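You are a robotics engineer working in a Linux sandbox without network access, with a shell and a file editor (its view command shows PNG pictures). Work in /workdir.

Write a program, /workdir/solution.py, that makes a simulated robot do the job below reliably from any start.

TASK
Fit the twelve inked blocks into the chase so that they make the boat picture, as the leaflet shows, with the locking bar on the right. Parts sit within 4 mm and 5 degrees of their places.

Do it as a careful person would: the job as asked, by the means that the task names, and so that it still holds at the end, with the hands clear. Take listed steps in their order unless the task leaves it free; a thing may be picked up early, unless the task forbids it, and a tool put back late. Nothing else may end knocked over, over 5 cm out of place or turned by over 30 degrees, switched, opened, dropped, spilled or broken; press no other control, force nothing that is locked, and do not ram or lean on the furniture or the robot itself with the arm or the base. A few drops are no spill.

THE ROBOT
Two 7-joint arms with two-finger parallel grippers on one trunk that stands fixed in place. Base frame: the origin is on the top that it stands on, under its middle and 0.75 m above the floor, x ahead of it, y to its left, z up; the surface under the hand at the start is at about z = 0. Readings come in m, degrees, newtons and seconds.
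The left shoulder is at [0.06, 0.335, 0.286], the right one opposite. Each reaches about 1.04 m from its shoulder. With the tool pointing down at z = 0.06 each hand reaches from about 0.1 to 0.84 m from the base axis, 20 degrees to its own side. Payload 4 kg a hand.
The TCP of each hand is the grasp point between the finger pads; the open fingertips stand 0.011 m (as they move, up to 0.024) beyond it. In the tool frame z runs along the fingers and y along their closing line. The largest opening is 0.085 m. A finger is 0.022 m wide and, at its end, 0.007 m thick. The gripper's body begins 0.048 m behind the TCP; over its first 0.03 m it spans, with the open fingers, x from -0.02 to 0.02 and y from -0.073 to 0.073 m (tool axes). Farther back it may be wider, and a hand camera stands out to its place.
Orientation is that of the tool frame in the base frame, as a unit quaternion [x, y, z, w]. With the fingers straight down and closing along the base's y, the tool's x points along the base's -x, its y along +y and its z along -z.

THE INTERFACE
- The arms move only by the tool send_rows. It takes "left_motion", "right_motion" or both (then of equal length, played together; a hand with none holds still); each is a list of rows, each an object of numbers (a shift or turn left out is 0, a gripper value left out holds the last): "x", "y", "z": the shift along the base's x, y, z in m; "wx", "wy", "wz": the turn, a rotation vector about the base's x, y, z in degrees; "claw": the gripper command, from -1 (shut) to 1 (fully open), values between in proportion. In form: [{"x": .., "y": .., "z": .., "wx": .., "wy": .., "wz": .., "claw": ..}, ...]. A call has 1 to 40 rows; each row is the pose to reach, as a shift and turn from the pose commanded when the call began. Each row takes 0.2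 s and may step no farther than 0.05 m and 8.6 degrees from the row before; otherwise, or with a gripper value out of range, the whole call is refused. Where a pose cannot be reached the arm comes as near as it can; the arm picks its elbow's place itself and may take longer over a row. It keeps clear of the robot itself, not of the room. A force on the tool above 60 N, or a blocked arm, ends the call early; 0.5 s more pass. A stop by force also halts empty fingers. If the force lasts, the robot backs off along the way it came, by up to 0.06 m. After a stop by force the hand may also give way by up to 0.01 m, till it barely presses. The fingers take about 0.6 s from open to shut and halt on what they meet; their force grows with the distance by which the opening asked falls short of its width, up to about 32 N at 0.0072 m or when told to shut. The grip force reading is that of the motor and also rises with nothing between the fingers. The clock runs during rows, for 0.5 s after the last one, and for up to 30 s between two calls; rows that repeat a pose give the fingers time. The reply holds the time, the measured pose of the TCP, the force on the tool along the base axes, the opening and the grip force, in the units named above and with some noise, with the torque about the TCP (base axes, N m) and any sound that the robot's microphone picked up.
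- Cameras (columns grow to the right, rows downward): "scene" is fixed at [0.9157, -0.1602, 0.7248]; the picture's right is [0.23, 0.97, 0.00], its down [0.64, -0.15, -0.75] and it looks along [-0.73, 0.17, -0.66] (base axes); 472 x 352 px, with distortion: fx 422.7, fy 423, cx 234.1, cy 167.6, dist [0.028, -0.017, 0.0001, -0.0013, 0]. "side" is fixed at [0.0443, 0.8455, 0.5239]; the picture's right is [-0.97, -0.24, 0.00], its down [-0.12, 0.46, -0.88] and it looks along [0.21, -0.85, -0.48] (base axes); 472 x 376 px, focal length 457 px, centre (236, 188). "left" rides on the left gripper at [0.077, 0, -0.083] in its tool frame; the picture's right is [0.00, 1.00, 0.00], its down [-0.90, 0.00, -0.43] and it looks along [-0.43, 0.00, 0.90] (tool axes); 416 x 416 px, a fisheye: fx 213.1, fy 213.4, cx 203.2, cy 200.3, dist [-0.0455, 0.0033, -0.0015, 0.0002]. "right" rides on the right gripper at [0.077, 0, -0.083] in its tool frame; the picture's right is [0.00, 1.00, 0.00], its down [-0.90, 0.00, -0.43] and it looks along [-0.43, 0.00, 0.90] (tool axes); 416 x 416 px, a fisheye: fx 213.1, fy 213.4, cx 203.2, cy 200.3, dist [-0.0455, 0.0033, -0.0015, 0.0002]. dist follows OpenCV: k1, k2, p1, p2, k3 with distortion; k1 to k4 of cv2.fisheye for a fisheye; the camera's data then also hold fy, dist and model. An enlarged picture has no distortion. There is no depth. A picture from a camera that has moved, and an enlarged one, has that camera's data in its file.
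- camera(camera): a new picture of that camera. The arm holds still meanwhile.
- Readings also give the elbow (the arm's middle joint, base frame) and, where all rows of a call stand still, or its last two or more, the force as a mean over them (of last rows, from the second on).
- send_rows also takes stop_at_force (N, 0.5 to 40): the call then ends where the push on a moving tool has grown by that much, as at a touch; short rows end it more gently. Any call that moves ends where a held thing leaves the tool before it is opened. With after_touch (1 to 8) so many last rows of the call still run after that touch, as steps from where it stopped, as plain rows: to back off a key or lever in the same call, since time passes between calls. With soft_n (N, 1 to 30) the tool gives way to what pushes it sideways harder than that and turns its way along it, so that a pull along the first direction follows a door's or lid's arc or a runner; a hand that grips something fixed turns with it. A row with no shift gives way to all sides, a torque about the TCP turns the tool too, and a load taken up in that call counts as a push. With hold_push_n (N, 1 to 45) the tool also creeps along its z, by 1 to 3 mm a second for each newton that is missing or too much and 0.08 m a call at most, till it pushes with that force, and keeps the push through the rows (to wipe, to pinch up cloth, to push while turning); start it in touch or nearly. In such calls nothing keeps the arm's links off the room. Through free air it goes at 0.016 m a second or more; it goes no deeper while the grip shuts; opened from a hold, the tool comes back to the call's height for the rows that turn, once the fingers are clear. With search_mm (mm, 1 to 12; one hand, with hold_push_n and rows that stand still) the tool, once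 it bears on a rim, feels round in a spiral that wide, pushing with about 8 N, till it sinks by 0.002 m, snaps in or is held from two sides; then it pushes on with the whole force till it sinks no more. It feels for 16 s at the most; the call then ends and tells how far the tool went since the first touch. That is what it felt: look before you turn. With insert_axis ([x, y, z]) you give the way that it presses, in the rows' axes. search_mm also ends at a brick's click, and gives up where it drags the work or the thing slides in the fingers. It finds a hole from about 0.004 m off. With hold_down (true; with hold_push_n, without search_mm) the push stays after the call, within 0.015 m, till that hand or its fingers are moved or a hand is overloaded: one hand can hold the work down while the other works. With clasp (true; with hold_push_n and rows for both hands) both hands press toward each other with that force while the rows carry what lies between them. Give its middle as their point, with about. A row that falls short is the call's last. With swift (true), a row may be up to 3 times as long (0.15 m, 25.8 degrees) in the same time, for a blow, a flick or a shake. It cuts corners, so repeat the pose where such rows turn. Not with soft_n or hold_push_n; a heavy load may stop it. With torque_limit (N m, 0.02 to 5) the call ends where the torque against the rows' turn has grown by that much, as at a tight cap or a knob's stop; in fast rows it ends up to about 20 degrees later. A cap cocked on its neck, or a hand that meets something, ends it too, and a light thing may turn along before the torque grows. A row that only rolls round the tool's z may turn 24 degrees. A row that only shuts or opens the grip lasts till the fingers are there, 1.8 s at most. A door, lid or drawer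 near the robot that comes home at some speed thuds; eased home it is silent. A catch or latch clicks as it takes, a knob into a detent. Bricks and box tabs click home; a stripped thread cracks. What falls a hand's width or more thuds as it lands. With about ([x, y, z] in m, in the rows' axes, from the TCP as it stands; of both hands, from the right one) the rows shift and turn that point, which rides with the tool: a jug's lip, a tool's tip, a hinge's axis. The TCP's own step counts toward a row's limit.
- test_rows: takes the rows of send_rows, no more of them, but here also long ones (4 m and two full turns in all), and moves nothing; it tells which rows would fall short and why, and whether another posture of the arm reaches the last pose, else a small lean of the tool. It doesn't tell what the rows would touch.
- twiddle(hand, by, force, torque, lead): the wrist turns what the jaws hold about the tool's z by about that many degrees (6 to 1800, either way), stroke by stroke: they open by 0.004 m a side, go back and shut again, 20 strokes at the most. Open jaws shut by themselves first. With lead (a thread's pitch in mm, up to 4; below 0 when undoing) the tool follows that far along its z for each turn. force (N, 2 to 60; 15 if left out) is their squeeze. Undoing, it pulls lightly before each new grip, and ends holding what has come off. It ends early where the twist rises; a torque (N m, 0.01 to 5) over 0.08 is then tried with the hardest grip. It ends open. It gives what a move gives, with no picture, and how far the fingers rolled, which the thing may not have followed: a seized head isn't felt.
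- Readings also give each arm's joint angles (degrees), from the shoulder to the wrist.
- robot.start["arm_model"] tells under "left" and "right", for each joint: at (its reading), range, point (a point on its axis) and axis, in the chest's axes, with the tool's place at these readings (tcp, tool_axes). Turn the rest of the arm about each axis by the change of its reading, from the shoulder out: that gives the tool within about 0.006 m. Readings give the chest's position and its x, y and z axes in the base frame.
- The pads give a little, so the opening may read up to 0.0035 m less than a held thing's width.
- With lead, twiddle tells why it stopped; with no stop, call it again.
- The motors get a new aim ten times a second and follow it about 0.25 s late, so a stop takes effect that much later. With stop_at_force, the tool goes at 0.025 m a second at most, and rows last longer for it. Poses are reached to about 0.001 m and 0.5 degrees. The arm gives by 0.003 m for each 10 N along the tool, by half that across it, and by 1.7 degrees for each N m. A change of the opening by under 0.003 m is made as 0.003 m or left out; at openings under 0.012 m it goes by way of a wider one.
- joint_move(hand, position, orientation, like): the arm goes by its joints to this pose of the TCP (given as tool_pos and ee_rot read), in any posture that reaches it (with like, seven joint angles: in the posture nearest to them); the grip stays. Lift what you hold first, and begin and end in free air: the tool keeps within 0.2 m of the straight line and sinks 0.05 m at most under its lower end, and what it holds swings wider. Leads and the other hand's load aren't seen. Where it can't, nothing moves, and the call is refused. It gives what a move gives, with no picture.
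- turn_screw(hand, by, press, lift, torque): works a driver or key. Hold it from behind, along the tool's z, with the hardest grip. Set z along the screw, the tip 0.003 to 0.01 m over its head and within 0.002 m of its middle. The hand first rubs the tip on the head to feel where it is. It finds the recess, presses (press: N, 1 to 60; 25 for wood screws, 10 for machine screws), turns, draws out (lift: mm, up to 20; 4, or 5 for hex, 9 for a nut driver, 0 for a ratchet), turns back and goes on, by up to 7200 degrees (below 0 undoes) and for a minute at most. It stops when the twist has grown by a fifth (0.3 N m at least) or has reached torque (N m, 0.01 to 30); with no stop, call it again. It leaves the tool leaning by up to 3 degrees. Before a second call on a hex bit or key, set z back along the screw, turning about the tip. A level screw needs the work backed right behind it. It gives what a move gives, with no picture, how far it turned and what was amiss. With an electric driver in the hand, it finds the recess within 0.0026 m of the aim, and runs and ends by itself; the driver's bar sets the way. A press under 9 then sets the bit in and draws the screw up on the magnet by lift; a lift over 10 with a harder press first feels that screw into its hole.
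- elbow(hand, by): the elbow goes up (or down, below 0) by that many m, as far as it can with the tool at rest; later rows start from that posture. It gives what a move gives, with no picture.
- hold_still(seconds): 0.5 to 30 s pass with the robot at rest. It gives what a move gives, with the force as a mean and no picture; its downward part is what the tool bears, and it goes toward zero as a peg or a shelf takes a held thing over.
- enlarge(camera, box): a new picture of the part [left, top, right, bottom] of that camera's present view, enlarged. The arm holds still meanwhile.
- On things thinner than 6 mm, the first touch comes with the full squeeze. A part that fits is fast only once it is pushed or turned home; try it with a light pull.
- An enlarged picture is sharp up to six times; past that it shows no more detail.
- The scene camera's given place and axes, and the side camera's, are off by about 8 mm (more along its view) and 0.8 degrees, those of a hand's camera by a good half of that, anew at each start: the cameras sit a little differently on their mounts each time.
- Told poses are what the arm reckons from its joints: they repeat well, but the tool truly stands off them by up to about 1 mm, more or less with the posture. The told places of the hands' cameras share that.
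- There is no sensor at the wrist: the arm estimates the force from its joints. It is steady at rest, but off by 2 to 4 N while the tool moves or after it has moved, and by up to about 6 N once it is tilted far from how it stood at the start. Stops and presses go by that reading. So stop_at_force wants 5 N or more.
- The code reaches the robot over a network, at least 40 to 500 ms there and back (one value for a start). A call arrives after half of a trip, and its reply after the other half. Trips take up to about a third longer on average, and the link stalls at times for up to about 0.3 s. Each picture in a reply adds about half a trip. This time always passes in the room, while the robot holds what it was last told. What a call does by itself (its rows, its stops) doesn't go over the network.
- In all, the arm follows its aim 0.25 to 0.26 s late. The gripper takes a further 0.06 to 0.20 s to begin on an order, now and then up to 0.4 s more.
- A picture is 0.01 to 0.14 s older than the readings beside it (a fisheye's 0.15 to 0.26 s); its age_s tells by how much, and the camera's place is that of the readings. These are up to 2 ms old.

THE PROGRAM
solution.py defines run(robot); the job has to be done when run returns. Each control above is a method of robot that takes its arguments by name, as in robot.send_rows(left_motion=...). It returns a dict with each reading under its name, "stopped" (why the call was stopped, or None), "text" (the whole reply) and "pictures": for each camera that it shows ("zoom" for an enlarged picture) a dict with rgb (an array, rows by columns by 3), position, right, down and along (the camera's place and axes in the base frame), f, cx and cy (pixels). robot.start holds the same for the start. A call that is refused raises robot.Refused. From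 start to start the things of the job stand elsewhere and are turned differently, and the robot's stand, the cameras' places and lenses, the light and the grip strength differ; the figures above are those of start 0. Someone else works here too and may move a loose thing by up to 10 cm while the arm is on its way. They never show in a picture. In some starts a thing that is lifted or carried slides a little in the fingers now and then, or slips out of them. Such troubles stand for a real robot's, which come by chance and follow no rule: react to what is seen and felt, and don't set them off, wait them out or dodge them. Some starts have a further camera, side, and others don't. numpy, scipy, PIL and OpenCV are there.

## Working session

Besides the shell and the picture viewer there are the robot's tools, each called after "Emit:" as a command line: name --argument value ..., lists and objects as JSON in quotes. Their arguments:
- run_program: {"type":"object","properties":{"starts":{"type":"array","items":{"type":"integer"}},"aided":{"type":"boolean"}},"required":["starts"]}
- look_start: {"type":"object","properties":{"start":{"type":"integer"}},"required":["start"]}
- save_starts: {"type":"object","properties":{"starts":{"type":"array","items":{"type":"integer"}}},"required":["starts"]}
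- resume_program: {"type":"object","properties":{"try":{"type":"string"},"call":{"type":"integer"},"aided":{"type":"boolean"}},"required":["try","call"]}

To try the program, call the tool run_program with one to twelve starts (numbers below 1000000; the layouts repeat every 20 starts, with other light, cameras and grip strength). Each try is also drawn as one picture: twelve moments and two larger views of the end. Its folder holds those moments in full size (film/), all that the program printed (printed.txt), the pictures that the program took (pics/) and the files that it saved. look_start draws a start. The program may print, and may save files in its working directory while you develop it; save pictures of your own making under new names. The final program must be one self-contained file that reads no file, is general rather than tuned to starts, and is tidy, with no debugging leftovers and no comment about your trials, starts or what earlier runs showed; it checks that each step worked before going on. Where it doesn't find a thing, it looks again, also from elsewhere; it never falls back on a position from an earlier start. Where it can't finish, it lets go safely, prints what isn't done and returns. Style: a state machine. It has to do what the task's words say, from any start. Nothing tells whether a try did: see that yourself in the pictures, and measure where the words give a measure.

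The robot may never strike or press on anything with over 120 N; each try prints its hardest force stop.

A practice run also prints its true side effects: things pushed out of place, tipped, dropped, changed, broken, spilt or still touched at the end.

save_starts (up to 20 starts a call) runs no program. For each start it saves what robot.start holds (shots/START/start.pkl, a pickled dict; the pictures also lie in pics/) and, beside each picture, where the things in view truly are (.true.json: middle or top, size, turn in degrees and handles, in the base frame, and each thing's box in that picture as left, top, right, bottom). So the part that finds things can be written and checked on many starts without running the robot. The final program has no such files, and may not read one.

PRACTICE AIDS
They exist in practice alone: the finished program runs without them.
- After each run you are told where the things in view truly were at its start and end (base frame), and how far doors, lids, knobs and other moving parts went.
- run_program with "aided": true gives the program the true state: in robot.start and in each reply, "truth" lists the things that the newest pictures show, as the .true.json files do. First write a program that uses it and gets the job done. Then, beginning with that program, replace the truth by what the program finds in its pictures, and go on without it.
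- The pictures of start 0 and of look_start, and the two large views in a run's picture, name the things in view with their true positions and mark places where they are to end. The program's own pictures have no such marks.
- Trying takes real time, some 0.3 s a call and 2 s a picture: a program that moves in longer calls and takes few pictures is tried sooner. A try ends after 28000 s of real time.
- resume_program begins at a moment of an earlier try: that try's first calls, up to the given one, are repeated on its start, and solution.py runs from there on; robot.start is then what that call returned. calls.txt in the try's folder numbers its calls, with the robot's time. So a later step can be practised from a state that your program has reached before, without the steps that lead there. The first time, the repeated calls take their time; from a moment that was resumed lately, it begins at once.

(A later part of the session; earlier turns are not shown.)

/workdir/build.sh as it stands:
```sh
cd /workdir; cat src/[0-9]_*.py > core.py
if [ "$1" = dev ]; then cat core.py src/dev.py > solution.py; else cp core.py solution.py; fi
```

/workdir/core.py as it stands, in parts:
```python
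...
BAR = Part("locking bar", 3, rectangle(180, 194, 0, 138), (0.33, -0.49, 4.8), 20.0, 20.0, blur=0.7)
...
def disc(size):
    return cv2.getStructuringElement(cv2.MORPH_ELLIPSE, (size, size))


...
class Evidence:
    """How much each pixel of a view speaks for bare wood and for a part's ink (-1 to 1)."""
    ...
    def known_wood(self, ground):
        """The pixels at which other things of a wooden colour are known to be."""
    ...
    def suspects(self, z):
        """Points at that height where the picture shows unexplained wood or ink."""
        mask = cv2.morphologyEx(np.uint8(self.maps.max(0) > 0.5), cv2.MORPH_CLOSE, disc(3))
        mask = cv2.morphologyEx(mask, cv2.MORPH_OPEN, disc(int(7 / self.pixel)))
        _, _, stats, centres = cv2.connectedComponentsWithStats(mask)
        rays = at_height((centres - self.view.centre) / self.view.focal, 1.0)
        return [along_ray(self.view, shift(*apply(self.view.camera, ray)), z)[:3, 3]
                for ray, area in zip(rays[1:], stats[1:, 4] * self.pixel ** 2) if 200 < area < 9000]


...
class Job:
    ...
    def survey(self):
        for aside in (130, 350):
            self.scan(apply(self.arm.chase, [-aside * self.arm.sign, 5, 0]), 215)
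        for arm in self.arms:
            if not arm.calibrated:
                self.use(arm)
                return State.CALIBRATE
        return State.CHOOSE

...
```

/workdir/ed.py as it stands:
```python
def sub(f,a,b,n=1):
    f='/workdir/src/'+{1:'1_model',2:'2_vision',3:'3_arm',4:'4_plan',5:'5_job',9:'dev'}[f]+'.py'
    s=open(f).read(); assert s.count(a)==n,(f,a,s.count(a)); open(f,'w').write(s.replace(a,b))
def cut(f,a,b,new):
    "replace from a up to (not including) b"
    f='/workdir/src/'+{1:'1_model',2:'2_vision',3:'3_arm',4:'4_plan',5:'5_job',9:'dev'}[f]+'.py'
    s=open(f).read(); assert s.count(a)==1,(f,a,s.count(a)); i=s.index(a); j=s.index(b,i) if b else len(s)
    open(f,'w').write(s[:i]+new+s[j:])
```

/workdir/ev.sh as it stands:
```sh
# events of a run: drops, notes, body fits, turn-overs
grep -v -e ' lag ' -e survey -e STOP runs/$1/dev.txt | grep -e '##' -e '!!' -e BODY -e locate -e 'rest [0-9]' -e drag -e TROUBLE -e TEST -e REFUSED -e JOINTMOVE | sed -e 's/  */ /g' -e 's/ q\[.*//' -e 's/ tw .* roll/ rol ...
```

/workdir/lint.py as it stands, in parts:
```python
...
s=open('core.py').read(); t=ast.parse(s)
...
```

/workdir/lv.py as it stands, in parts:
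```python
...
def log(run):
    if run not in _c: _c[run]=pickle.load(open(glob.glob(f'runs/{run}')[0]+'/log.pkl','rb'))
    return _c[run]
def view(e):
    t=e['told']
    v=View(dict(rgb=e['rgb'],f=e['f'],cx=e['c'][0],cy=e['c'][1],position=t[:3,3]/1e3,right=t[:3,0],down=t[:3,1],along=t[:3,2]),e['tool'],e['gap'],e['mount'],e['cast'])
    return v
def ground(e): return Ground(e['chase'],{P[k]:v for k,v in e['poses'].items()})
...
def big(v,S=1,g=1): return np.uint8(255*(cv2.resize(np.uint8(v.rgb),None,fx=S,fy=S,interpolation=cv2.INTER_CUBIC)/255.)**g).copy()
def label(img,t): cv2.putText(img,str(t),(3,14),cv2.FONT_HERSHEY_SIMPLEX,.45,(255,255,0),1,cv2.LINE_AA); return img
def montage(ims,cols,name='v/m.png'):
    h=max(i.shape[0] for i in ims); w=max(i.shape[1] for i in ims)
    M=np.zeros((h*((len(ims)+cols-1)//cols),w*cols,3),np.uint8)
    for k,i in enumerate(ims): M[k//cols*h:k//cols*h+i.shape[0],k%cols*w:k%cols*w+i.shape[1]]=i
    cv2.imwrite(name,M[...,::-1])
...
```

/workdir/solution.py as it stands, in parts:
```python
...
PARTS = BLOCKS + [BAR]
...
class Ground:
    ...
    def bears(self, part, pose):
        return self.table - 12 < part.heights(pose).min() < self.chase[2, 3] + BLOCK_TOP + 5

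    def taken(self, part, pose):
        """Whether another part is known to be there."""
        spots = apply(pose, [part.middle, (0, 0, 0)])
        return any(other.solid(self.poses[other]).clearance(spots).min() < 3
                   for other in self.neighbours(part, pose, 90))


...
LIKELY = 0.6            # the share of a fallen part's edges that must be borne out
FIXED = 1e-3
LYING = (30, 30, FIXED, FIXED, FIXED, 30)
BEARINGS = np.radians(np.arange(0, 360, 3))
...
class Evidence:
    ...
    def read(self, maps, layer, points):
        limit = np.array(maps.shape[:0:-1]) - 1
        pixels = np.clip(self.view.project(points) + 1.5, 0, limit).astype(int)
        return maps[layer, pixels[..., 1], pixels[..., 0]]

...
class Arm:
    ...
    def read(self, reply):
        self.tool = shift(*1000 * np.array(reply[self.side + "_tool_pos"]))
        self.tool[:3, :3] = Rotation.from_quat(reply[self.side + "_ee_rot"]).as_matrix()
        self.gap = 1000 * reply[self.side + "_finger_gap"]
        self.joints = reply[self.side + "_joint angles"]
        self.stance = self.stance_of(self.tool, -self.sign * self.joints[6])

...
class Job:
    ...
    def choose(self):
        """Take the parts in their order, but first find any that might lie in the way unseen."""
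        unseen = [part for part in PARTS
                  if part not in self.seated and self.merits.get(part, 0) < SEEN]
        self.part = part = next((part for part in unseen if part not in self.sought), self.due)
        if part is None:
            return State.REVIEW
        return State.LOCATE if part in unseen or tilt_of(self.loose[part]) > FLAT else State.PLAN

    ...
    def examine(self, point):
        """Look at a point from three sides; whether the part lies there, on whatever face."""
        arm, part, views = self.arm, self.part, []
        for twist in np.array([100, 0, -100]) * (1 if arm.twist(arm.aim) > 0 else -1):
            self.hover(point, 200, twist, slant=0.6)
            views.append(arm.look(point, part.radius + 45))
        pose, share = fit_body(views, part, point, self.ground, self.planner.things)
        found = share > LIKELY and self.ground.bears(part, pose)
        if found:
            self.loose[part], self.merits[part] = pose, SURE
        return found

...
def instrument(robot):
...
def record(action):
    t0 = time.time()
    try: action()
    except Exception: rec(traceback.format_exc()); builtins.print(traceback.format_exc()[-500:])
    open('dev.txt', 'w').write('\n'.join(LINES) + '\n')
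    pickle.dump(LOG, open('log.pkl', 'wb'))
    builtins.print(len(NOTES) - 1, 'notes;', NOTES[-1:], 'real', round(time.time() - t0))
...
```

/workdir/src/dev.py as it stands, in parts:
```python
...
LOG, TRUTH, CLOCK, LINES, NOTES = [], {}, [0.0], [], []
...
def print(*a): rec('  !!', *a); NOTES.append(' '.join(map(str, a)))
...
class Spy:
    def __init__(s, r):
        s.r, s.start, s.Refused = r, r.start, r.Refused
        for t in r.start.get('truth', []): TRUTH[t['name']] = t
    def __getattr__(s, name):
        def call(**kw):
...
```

```bash
cd /workdir && for s in 42 35 38 2 12 36; do echo == $s; sh ev.sh 014_start$s 150 | grep -v -e JOINTMOVE -e 'plan .* rest 0' | head -12; done
sh build.sh dev; cat >> solution.py <<'E'
def run(robot):
    job = instrument(robot); job.sought = set(PARTS)
    record(job.run)
E
```

```text
== 42
 BODY #28 at [399.1 370.2 26.1] share 0.50 tilt 94 err [ 27.2 788.6 -31.3 -122.8 94.3]
 BODY #35 at [ 364.2 -426.9 26.1] share 0.84 tilt 1 err [-1.1 0.4 1.1 0.2 1. ]
 244 #35 r locate [dawn sky] -> CHOOSE merit 0.88 tilt 1 at [ 364.6 -427.1 35. ] err [-1.1 0.4 1.1 0.2 1. ]
 BODY #53 at [ 103.8 -202.5 26.1] share 0.82 tilt 18 err [-0.2 0.8 0.6 -0.5 1. ]
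 429 #53 r locate [headland] -> PLAN merit 0.88 tilt 18 at [ 102.7 -206.1 30.5] err [-0.2 0.8 0.6 -0.5 1. ]
 !! All parts are in the chase.
== 35
 BODY #33 at [ 159.7 -199.7 25.7] share 0.80 tilt 21 err [ 0.7 0.9 0.4 -0.3 0.5]
 274 #33 r locate [headland] -> PLAN merit 0.88 tilt 21 at [ 158.2 -201.6 30.8] err [ 0.7 0.9 0.4 -0.3 0.5]
 BODY #67 at [ 159.9 -347.3 26.3] share 0.81 tilt 19 err [ 0.9 0.6 0.6 -0.1 0. ]
 570 #67 r locate [gull] -> PLAN merit 0.88 tilt 19 at [ 156.4 -346.4 31.1] err [ 0.9 0.6 0.6 -0.1 0. ]
 !! All parts are in the chase.
== 38
 128 #17 r carry [sea] TROUBLE at [ 308.3 -162.9 89. -0.1 -0.1 -125.2] q [26.8, 21.9, -8.8, 130.8, 7.4, 27.7, 13.3]
 !! sea: stopped in row 5 (right hand): the held thing left the tool
 BODY #21 at [ 321.8 -212. 25.9] share 0.84 tilt 41 err [-0.9 -0.1 1. -0.5 0.1]
 158 #21 r locate [sea] -> PLAN merit 0.88 tilt 41 at [ 325.1 -208.5 44.1] err [-0.9 -0.1 1. -0.5 0.1]
 BODY #68 at [ 157.6 -307.2 25.9] share 0.77 tilt 23 err [-0.1 1. 1.6 0.4 -0.4]
 547 #68 r locate [gull] -> PLAN merit 0.88 tilt 23 at [ 154.2 -308.4 30.7] err [-0.1 1. 1.6 0.4 -0.4]
 547 #68 r plan [gull] -> APPROACH rest 2 grasp [ 164.9 -306.3 39.1 -2.6 24.9 -177.6] goal [ 327.1 -229.6 38.5 32.8 32.3 -225.4] roll 0 w 45.7 open 60
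 !! All parts are in the chase.
== 2
 BODY #32 at [ 364.9 -426.6 25.8] share 0.81 tilt 1 err [-0.6 0.8 1.2 -0.4 0.6]
 241 #32 r locate [dawn sky] -> CHOOSE merit 0.88 tilt 1 at [ 365.1 -426.8 35.2] err [-0.6 0.8 1.2 -0.4 0.6]
 BODY #50 at [ 105. -202. 25.8] share 0.84 tilt 18 err [0.3 1. 0.3 0.4 1.1]
 442 #50 r locate [headland] -> PLAN merit 0.88 tilt 18 at [ 103.2 -205.9 30.3] err [0.3 1. 0.3 0.4 1.1]
 !! gull: not where it was
 772 #82 r locate [gull] -> PLAN merit 0.99 tilt 0 at [ 246.3 -405.6 33.9] err [ 0.1 0.2 -0.1 -0.2 0. ]
 859 #91 r carry [sun] TROUBLE at [ 350.1 51.2 89.8 0.2 0. -166.7] q [80.4, 43.6, 45.3, 98.7, -37.7, 53.9, -6.6]
 !! sun: stopped in row 5 (right hand): the held thing left the tool
 BODY #95 at [362.7 72.7 25.9] share 0.88 tilt 0 err [ 0.1 0.3 0.9 -0.7 0.3]
 882 #95 r locate [sun] -> PLAN merit 0.88 tilt 0 at [362.8 72.2 34.9] err [ 0.1 0.3 0.9 -0.7 0.3]
 !! All parts are in the chase.
== 12
 BODY #19 at [450.4 321.7 25.8] share 0.40 tilt 78 err [ 19.1 310.9 -42.8 40. 78.3]
 BODY #22 at [452.7 190.6 25.8] share 0.45 tilt 87 err [ 17. 133.5 -32. -20.8 87.2]
 BODY #26 at [445.8 280.6 25.8] share 0.44 tilt 86 err [ 4.1 278.6 -29.2 -15.5 85.6]
 BODY #29 at [444.5 136. 25.8] share 0.49 tilt 80 err [ -7.1 16.8 -21.2 23.1 80.1]
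 BODY #34 at [444.6 237.5 25.8] share 0.40 tilt 81 err [ 13.9 226. -40.3 -11.7 80.6]
 BODY #37 at [448.6 81.7 25.8] share 0.58 tilt 5 err [-0.4 -2.1 2.4 -1.1 4.7]
 BODY #41 at [446.9 421.4 25.8] share 0.44 tilt 79 err [ 23.7 317.8 35.9 13.8 79.4]
 259 #42 l locate [locking bar] -> CHOOSE merit 0.94 tilt 0 at [438. 33.1 31.8] err [-1. 1.1 -0.2 0.6 0. ]
 BODY #89 at [ 161.7 -267.3 26. ] share 0.89 tilt 20 err [-0.3 1.1 0.8 -0.1 0.1]
 710 #89 r locate [gull] -> PLAN merit 0.88 tilt 20 at [ 159.5 -267.9 32.4] err [-0.3 1.1 0.8 -0.1 0.1]
 879 #106 l drag [sun] -> CHECK
 !! All parts are in the chase.
== 36
 BODY #42 at [140.4 244. 25.2] share 0.79 tilt 17 err [ 0. 0.4 -0.4 0.1 0.3]
 390 #42 l locate [sail] -> PLAN merit 0.88 tilt 17 at [135.8 249.3 26.5] err [ 0. 0.4 -0.4 0.1 0.3]
 !! All parts are in the chase.
```

Emit:
run_program --starts '[42]' --aided true

```text
start 42: the program ran to its end; ended at 850 s after 424 calls; force stops 0; side effects: none; picture: runs/015_start42/film.png
truly, at the start (base frame, m): hull block middle [0.34, 0.299, 0.023], turned -82.0 degrees; sea block middle [0.304, -0.349, 0.023], turned 103.0 degrees; wake block middle [0.249, 0.325, 0.023], turned 80.0 degrees; dawn sky block middle [0.363, -0.428, 0.023], turned -147.0 degrees; headland block middle [0.112, -0.207, 0.021], turned 17.0 degrees; jib block middle [0.27, 0.183, 0.023], turned -162.0 degrees; locking bar middle [0.349, -0.064, 0.022], turned 180.0 degrees; sail block middle [0.164, 0.154, 0.023], turned -105.0 degrees; hill block middle [0.35, -0.227, 0.023], turned -108.0 degrees; cloud block middle [0.167, 0.28, 0.023], turned -10.0 degrees; topsail block middle [0.249, -0.22, 0.023], turned -170.0 degrees; sun block middle [0.37, 0.085, 0.023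], turned 176.0 degrees; gull block middle [0.159, -0.432, 0.023], turned 132.0 degrees; woodcut leaflet middle [0.525, 0.065, 0.133], turned -87.0 degrees; woodcut board middle [0.255, -0.03, 0.006], turned -90.0 degrees; printing chase middle [0.225, -0.03, 0.019], turned -90.0 degrees
truly, at the end (base frame, m): hull block middle [0.177, -0.019, 0.027], turned -90.0 degrees; sea block middle [0.177, 0.042, 0.027], turned -90.0 degrees; wake block middle [0.177, -0.08, 0.027], turned -90.0 degrees; dawn sky block middle [0.269, 0.012, 0.027], turned -90.0 degrees; headland block middle [0.223, 0.036, 0.027], turned -90.0 degrees; jib block middle [0.223, 0.003, 0.027], turned -90.0 degrees; locking bar middle [0.224, -0.118, 0.026], turned -89.0 degrees; sail block middle [0.223, -0.046, 0.027], turned -90.0 degrees; hill block middle [0.223, -0.079, 0.027], turned -90.0 degrees; cloud block middle [0.27, 0.048, 0.027], turned -90.0 degrees; topsail block middle [0.269, -0.021, 0.027], turned -90.0 degrees; sun block middle [0.27, -0.089, 0.027], turned -89.0 degrees; gull block middle [0.27, -0.051, 0.027], turned -89.0 degrees; napkin middle [0.512, 0.377, 0.018], its own corners [[0.548, 0.411, 0.001], [0.592, 0.328, 0.001], [0.517, 0.45, 0.001], [0.477, 0.47, 0.001]], 22% lying open
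2 notes; ['All parts are in the chase.'] real 900
```

```bash
cd /workdir && sh ev.sh 015_start42 170 | head; sh build.sh dev
```

```text
 105 #15 r plan [sea] -> APPROACH rest 0 grasp [ 305.7 -358.4 44.3 14.6 3.3 -257.4] goal [ 328.1 -425.2 44.3 15. -0. -270.1] roll 0 w 43.7 open 58
 122 #16 r set_down [sea] TROUBLE at [ 328. -424.7 66.1 14.7 -0.1 -269.9] q [1.9, 35.3, 48.5, 130.7, -51.3, 49.3, -3.8]
 !! sea: it came down on something
 198 #24 l plan [wake] -> APPROACH rest 0 grasp [251.5 340.6 43. -24.6 4.4 79.8] goal [329.5 279.7 43. -25. 0. 89.9] roll 0 w 43.7 open 58
 BODY #33 at [ 104. -202.8 26. ] share 0.82 tilt 18 err [-0.4 0.7 0.6 -0.6 1. ]
 287 #33 r locate [headland] -> PLAN merit 0.88 tilt 18 at [ 102.5 -206.1 30.6] err [-0.4 0.7 0.6 -0.6 1. ]
 287 #33 r plan [headland] -> APPROACH rest 0 grasp [ 110.2 -201. 40.3 -17.8 10.7 -164.2] goal [ 330.5 -349. 41.1 -32.5 0.1 -90.1] roll -10 w 47.7 open 65
 !! jib: not where it was
 372 #40 l locate [jib] -> PLAN merit 0.96 tilt 0 at [209.7 123.6 34. ] err [-0.4 0.8 0. -0.2 0. ]
 474 #52 l plan [cloud] -> APPROACH rest 0 grasp [173.6 280.3 42.7 4.3 24.6 170.1] goal [309. 179.1 42.7 0. 25. 179.9] roll 0 w 45.7 open 60
```

Emit:
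resume_program --try "012_start42" --call 57 --aided true

```text
start 42: the program crashed; ended at 133 s after 0 calls; force stops 0; side effects: none; picture: runs/016_start42/film.png
truly, at the start (base frame, m): hull block middle [0.34, 0.299, 0.023], turned -82.0 degrees; sea block middle [0.304, -0.349, 0.023], turned 103.0 degrees; wake block middle [0.249, 0.325, 0.023], turned 80.0 degrees; dawn sky block middle [0.363, -0.428, 0.023], turned -147.0 degrees; headland block middle [0.112, -0.207, 0.021], turned 17.0 degrees; jib block middle [0.27, 0.183, 0.023], turned -162.0 degrees; locking bar middle [0.349, -0.064, 0.022], turned 180.0 degrees; sail block middle [0.164, 0.154, 0.023], turned -105.0 degrees; hill block middle [0.35, -0.227, 0.023], turned -108.0 degrees; cloud block middle [0.167, 0.28, 0.023], turned -10.0 degrees; topsail block middle [0.249, -0.22, 0.023], turned -170.0 degrees; sun block middle [0.37, 0.085, 0.023], turned 176.0 degrees; gull block middle [0.159, -0.432, 0.023], turned 132.0 degrees; woodcut leaflet middle [0.525, 0.065, 0.133], turned -87.0 degrees; woodcut board middle [0.255, -0.03, 0.006], turned -90.0 degrees; printing chase middle [0.225, -0.03, 0.019], turned -90.0 degrees
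truly, at the end (base frame, m): hull block middle [0.34, 0.299, 0.023], turned -82.0 degrees; sea block middle [0.326, -0.414, 0.033], turned 93.0 degrees; wake block middle [0.249, 0.325, 0.023], turned 80.0 degrees; dawn sky block middle [0.363, -0.428, 0.023], turned -147.0 degrees; headland block middle [0.111, -0.207, 0.021], turned 17.0 degrees; jib block middle [0.27, 0.183, 0.023], turned -162.0 degrees; locking bar middle [0.349, -0.064, 0.022], turned 180.0 degrees; sail block middle [0.164, 0.154, 0.023], turned -105.0 degrees; hill block middle [0.35, -0.227, 0.023], turned -108.0 degrees; cloud block middle [0.167, 0.28, 0.023], turned -10.0 degrees; topsail block middle [0.249, -0.22, 0.023], turned -170.0 degrees; sun block middle [0.37, 0.085, 0.023], turned 176.0 degrees; gull block middle [0.159, -0.432, 0.023], turned 132.0 degrees; napkin middle [0.512, 0.377, 0.018], its own corners [[0.548, 0.411, 0.001], [0.592, 0.328, 0.001], [0.517, 0.45, 0.001], [0.477, 0.47, 0.001]], 22% lying open
Traceback (most recent call last):
  File "solution.py", line 2021, in run
    record(with_drops(instrument(robot)).run)
                      ~~~~~~~~~~^^^^^^^
  File "solution.py", line 1943, in instrument
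    job = Job(Spy(robot)); cur = ['']
  File "solution.py", line 1392, in __init__
    self.arms = [Arm(robot, "right"), Arm(robot, "left")]
                 ~~~^^^^^^^^^^^^^^^^
  File "solution.py", line 945, in __init__
    self.lens = start["pictures"][side]
                ~~~~~~~~~~~~~~~~~^^^^^^
KeyError: 'right'
```

```bash
cd /workdir && cat > t22.py <<'E'
from lv import *
L=log('014_start12'); ims=[]
for n in (7,16,17,18,23,42):
    e=L[n-1]; v=view(e); im=cv2.resize(big(v),(440,440)); label(im,f"#{n} {e['state']}"); ims.append(im)
    if n in (16,23,42):
        ev=Evidence(v,BAR,ground(e)); m=np.uint8(255*np.clip(np.dstack([ev.maps[1],ev.maps[0],ev.known_wood(ground(e))*.5]),0,1)); ims.append(cv2.resize(m,(440,440)))
montage(ims,3)
t=L[41]['truth']; print(t['locking bar'], t.get('woodcut board'))
E
python t22.py
```

```text
{'name': 'locking bar', 'centre': [0.439, 0.032, 0.022], 'size': [0.014, 0.138, 0.02], 'yaw': 4.0, 'tilt': 0, 'foot_top_z': [0.012, 0.032]} {'name': 'woodcut board', 'centre': [0.305, 0.02, 0.006], 'size': [0.88, 0.27, 0.012], 'yaw': -90.0, 'tilt': 0, 'foot_top_z': [0.0, 0.012]}
```

View /workdir/v/m.png

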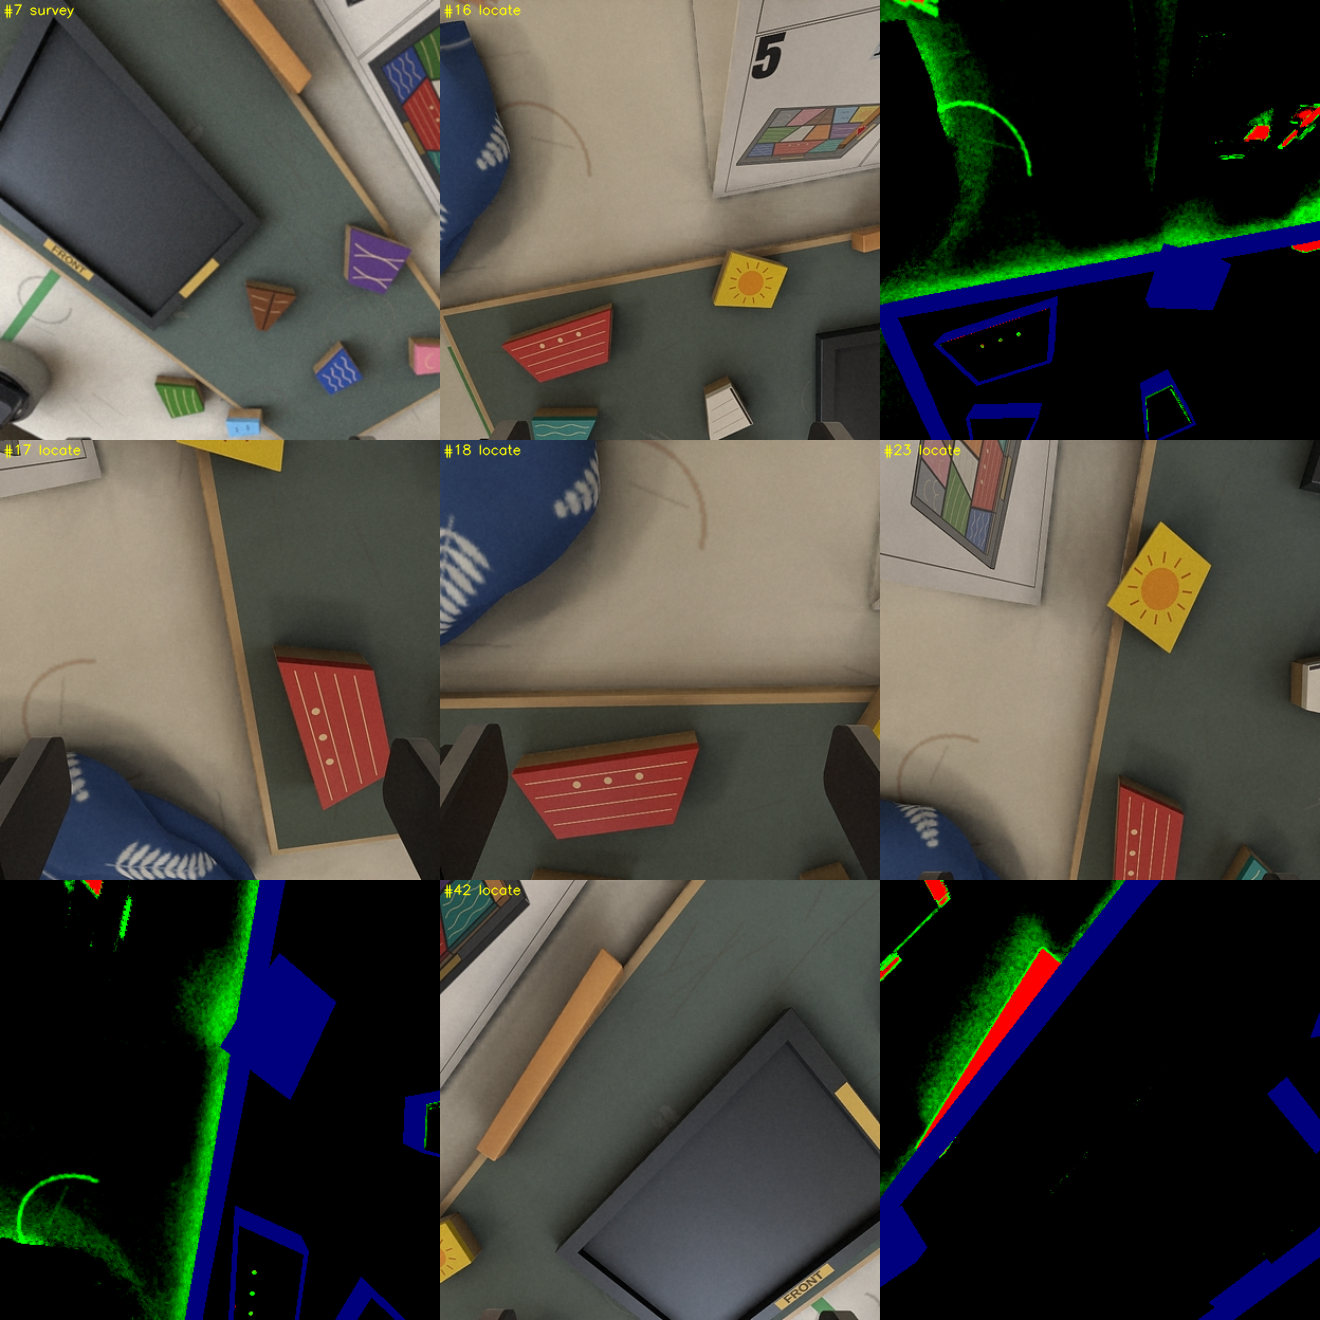

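```bash
cd /workdir && python - <<'E'
from ed import *
sub(5,'''        for aside in (130, 350):''','''        for aside in (0, 170, 350):''')
sub(2,'''        mask = cv2.morphologyEx(np.uint8(self.maps.max(0) > 0.5), cv2.MORPH_CLOSE, disc(3))
''','''        strength = self.maps[1] if self.part is BAR else self.maps.max(0)   # the bar is all one colour
        mask = cv2.morphologyEx(np.uint8(strength > 0.5), cv2.MORPH_CLOSE, disc(3))
''')
sub(2,'''   # the bar is all one colour''','''   # it has no bare wood''')
sub(9,'''        for t in r.start.get('truth', []): TRUTH[t['name']] = t
''','''        for side in ('left', 'right'):
            if side not in s.start['pictures']: s.start['pictures'][side] = r.camera(camera=side)['pictures'][side]
        for t in r.start.get('truth', []): TRUTH[t['name']] = t
''')
E
sh build.sh dev; python lint.py | grep -v 'unused def'
```

```text
undefined set()
```

Emit:
resume_program --try "012_start42" --call 57 --aided true

```text
start 42: the program ran to its end; ended at 1052 s after 443 calls; force stops 0; side effects: none; picture: runs/017_start42/film.png
truly, at the start (base frame, m): hull block middle [0.34, 0.299, 0.023], turned -82.0 degrees; sea block middle [0.304, -0.349, 0.023], turned 103.0 degrees; wake block middle [0.249, 0.325, 0.023], turned 80.0 degrees; dawn sky block middle [0.363, -0.428, 0.023], turned -147.0 degrees; headland block middle [0.112, -0.207, 0.021], turned 17.0 degrees; jib block middle [0.27, 0.183, 0.023], turned -162.0 degrees; locking bar middle [0.349, -0.064, 0.022], turned 180.0 degrees; sail block middle [0.164, 0.154, 0.023], turned -105.0 degrees; hill block middle [0.35, -0.227, 0.023], turned -108.0 degrees; cloud block middle [0.167, 0.28, 0.023], turned -10.0 degrees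; topsail block middle [0.249, -0.22, 0.023], turned -170.0 degrees; sun block middle [0.37, 0.085, 0.023], turned 176.0 degrees; gull block middle [0.159, -0.432, 0.023], turned 132.0 degrees; woodcut leaflet middle [0.525, 0.065, 0.133], turned -87.0 degrees; woodcut board middle [0.255, -0.03, 0.006], turned -90.0 degrees; printing chase middle [0.225, -0.03, 0.019], turned -90.0 degrees
truly, at the end (base frame, m): hull block middle [0.177, -0.019, 0.027], turned -90.0 degrees; sea block middle [0.177, 0.042, 0.027], turned -90.0 degrees; wake block middle [0.177, -0.08, 0.027], turned -90.0 degrees; dawn sky block middle [0.27, 0.012, 0.027], turned -89.0 degrees; headland block middle [0.223, 0.037, 0.027], turned -90.0 degrees; jib block middle [0.223, 0.003, 0.027], turned -90.0 degrees; locking bar middle [0.224, -0.118, 0.026], turned -90.0 degrees; sail block middle [0.223, -0.045, 0.027], turned -90.0 degrees; hill block middle [0.223, -0.079, 0.027], turned -90.0 degrees; cloud block middle [0.27, 0.048, 0.027], turned -90.0 degrees; topsail block middle [0.269, -0.021, 0.027], turned -90.0 degrees; sun block middle [0.271, -0.089, 0.027], turned -90.0 degrees; gull block middle [0.27, -0.051, 0.027], turned -90.0 degrees; napkin middle [0.512, 0.377, 0.018], its own corners [[0.548, 0.411, 0.001], [0.592, 0.328, 0.001], [0.517, 0.45, 0.001], [0.477, 0.47, 0.001]], 22% lying open
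0 notes; ['All parts are in the chase.'] real 1005
```

```bash
cd /workdir && d=$(ls runs | tail -1); echo $d; grep -v -e ' lag ' -e STOP runs/$d/dev.txt | sed -e 's/  */ /g' | cut -c1-220 | head -32
```

```text
017_start42
 139 #1 r find_chase [None] -> CALIBRATE q[62, 12, 22]
 164 #6 r calibrate [None] -> SURVEY mount [ 1.1 2.3 6. -0.1 0.6 0.2] chase [224.5 -30.4 26. -0. -0. -90.1] cast [0. 0.2 0. ] q[82, 16, 20]
 190 #9 l survey [None] -> CALIBRATE sail:0.98 hill:0.86 clou:0.66 tops:0.99 sun:0.90 lock:0.98 head:0.93 gull:0.97 q[-23, 8, 18]
 217 #14 l calibrate [None] -> SURVEY mount [-0.7 -0. -3.3 -0. -0.1 0.3] chase [224.8 -29.3 26.3 0. 0. -89.9] cast [-0.1 0.6 0. ] q[63, 21, -7]
 236 #17 l survey [None] -> CHOOSE sail:0.97 hill:0.86 clou:1.00 tops:0.93 sun:0.96 lock:0.98 head:0.93 gull:0.97 hull:0.99 wake:0.98 jib:0.98 q[5, 12, 3]
 BODY #24 at [ 103.3 -180.6 26.3] share 0.65 tilt 70 err [-205.8 215.9 -22.6 -85.5 34.3]
 BODY #31 at [400.8 314.4 26.3] share 0.47 tilt 111 err [ 75.5 746.3 -34.6 174. 74.8]
 BODY #35 at [120.6 333.9 26.3] share 0.51 tilt 121 err [-225.4 734.2 -17.4 -69.5 85. ]
 BODY #39 at [398.9 351.7 26.3] share 0.50 tilt 108 err [ 78.4 753.3 -26.9 -29.4 71.6]
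 BODY #46 at [ 323.5 -421.5 26.3] share 0.85 tilt 36 err [-0.6 0.3 0.7 0.2 -0.1]
 426 #46 r locate [sea] -> PLAN merit 0.88 tilt 36 at [ 320.2 -417.6 43.4] err [-0.6 0.3 0.7 0.2 -0.1] q[22, 32, 69]
 426 #46 r plan [sea] -> APPROACH rest 0 grasp [ 312.4 -429.2 52.9 28.6 -31.7 -258.3] goal [ 327.5 -341.9 46.5 25.5 -0.1 -270.1] tw -57 goal tw -88 roll 0 w 43.7 open 58 q[22, 32, 69]
 437 #47 r approach [sea] -> PLAN merit 0.88 tilt 36 at [ 320. -417.4 42.2] err [-0.9 0.5 -0.5 0.1 -0.2] q[-43, 34, 38]
 TEST right hand would fall short: row 4 (row 4: joint 4 at its end (1 is at the shoulder); short by 0.038 m and 0.0 degrees; another posture of the arm rea
 437 #47 r plan [sea] -> APPROACH rest 0 grasp [ 317.5 -426.8 50.7 26.7 -21.7 -76.5] goal [ 327.5 -340.1 42.9 25.4 -0.1 -90.1] tw 124 goal tw 92 roll 10 w 43.7 open 61 q[-43, 34, 38]
 446 #48 r approach [sea] -> GRASP merit 0.88 tilt 35 at [ 320.3 -418.3 43.6] err [-0.7 -0.4 0.8 -0.1 -1.2] q[-93, 34, -45]
 453 #48 r grasp [sea] -> SET_DOWN q[-93, 42, -51]
 462 #48 r set_down [sea] -> CHOOSE q[-57, 33, -35]
 469 #49 r locate [dawn sky] -> CHOOSE merit 0.93 tilt 0 at [ 365.1 -427.1 34. ] err [-0.5 -0.4 0. -0.3 0. ] q[-20, 17, -3]
 469 #49 r plan [sea] -> APPROACH rest None grasp [ 328.6 -329.1 51.1 0. -0. -272.6] goal [177.7 44.4 55.1 0. 0. -90.1] tw -93 goal tw 17 roll 0 w 43.7 open 58 q[-20, 17, -3]
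 476 #50 r approach [sea] -> GRASP merit 0.99 tilt 0 at [ 330.4 -328.5 34. ] err [ 0.2 1.3 0. -0.5 0. ] q[6, 21, 8]
 484 #50 r grasp [sea] -> CARRY q[8, 18, 10]
 492 #52 r carry [sea] -> SEAT depth 4.8 vs plan [-0.2 -0.2 -0.3 -0.2 0. -0.4] err [ 0.2 -1.3 0.5 -0.6 0.3] chase [224.8 -30.9 -90.1] q[45, 36, -38]
 504 #52 r seat [sea] -> CHECK q[45, 34, -39]
 504 #53 r check [sea] -> CHOOSE merit 0.96 tilt 0 at [175.8 44.6 38. ] err [ 0.1 -0.1 0. -0.2 0. ] OFF [-0.7 -0.8 0. 0. 0. -0.1] q[45, 34, -39]
 511 #53 l plan [hull] -> APPROACH rest None grasp [339.7 301.5 51.3 0. 0. 98.1] goal [177.8 -18.5 55.3 0. 0. 90.1] tw -76 goal tw -19 roll 0 w 43.7 open 58 q[-80, 14, -50]
 515 #54 l approach [hull] -> GRASP merit 0.98 tilt 0 at [340.8 301.8 34.3] err [-0.6 1.7 0.3 0.2 0. ] q[-29, 31, -46]
 522 #54 l grasp [hull] -> CARRY q[-31, 29, -49]
 526 #56 l carry [hull] -> SEAT depth 5.7 vs plan [-0.5 -0.7 0.7 0.1 -0. 0.3] err [-1.1 2.1 -0. 0.1 0.4] chase [225.2 -29.1 -89.9] q[38, 36, -45]
 538 #56 l seat [hull] -> CHECK q[38, 34, -46]
 538 #57 l check [hull] -> CHOOSE merit 0.94 tilt 0 at [178.5 -17.5 38.3] err [-0.1 1.6 0.3 0.1 0. ] OFF [-0.8 -1.3 -0. 0. 0. 0. ] q[38, 34, -46]
 538 #57 l plan [wake] -> APPROACH rest 0 grasp [251.3 338.8 43.2 -24.6 4.3 80.2] goal [328.4 280.4 43.2 -25. -0. 90.1] tw -102 goal tw -79 roll 0 w 43.7 open 58 q[38, 34, -46]
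```

```bash
cd /workdir && python - <<'E'
from ed import *
sub(5,'''        found = share > LIKELY and self.ground.bears(part, pose)
''','''        needed = CERTAIN if self.ground.taken(part, pose) else LIKELY
        found = share > needed and self.ground.bears(part, pose)
''')
sub(2,'''FIXED = 1e-3
''','''CERTAIN = 0.75          # and that share where another part is known to lie
FIXED = 1e-3
''')
cut(5,'''        self.part = part = next((part for part in unseen''','''        if part is None:''','''        others = [part for part in unseen if part is not self.due and part not in self.sought]
        self.part = part = others[0] if others else self.due
''')
E
sh build.sh; python lint.py | grep -v 'unused def'; python -c "import solution"; rm -rf src_018; cp -r src src_018; sed -n '/def choose/,/def seek/p' solution.py
cat > score.py <<'E'
"score pasted end truth lines is done by eye; this prints notes of runs"
import sys,glob
for d in sorted(glob.glob(f'runs/{sys.argv[1]}_*')):
    print(d, open(d+'/printed.txt').read().strip().split('\n')[-1])
E
```

```text
undefined set()
    def choose(self):
        """Take the parts in their order, but first find any that might lie in the way unseen."""
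        unseen = [part for part in PARTS
                  if part not in self.seated and self.merits.get(part, 0) < SEEN]
        others = [part for part in unseen if part is not self.due and part not in self.sought]
        self.part = part = others[0] if others else self.due
        if part is None:
            return State.REVIEW
        return State.LOCATE if part in unseen or tilt_of(self.loose[part]) > FLAT else State.PLAN

    def locate(self):
        self.sought.add(self.part)
        found = self.seek(self.part)
        if not found:
            print(f"{self.part.name}: not found")
        if self.part is not self.due:
            return State.CHOOSE
        return State.PLAN if found else State.FINISH

    def seek(self, part):
```

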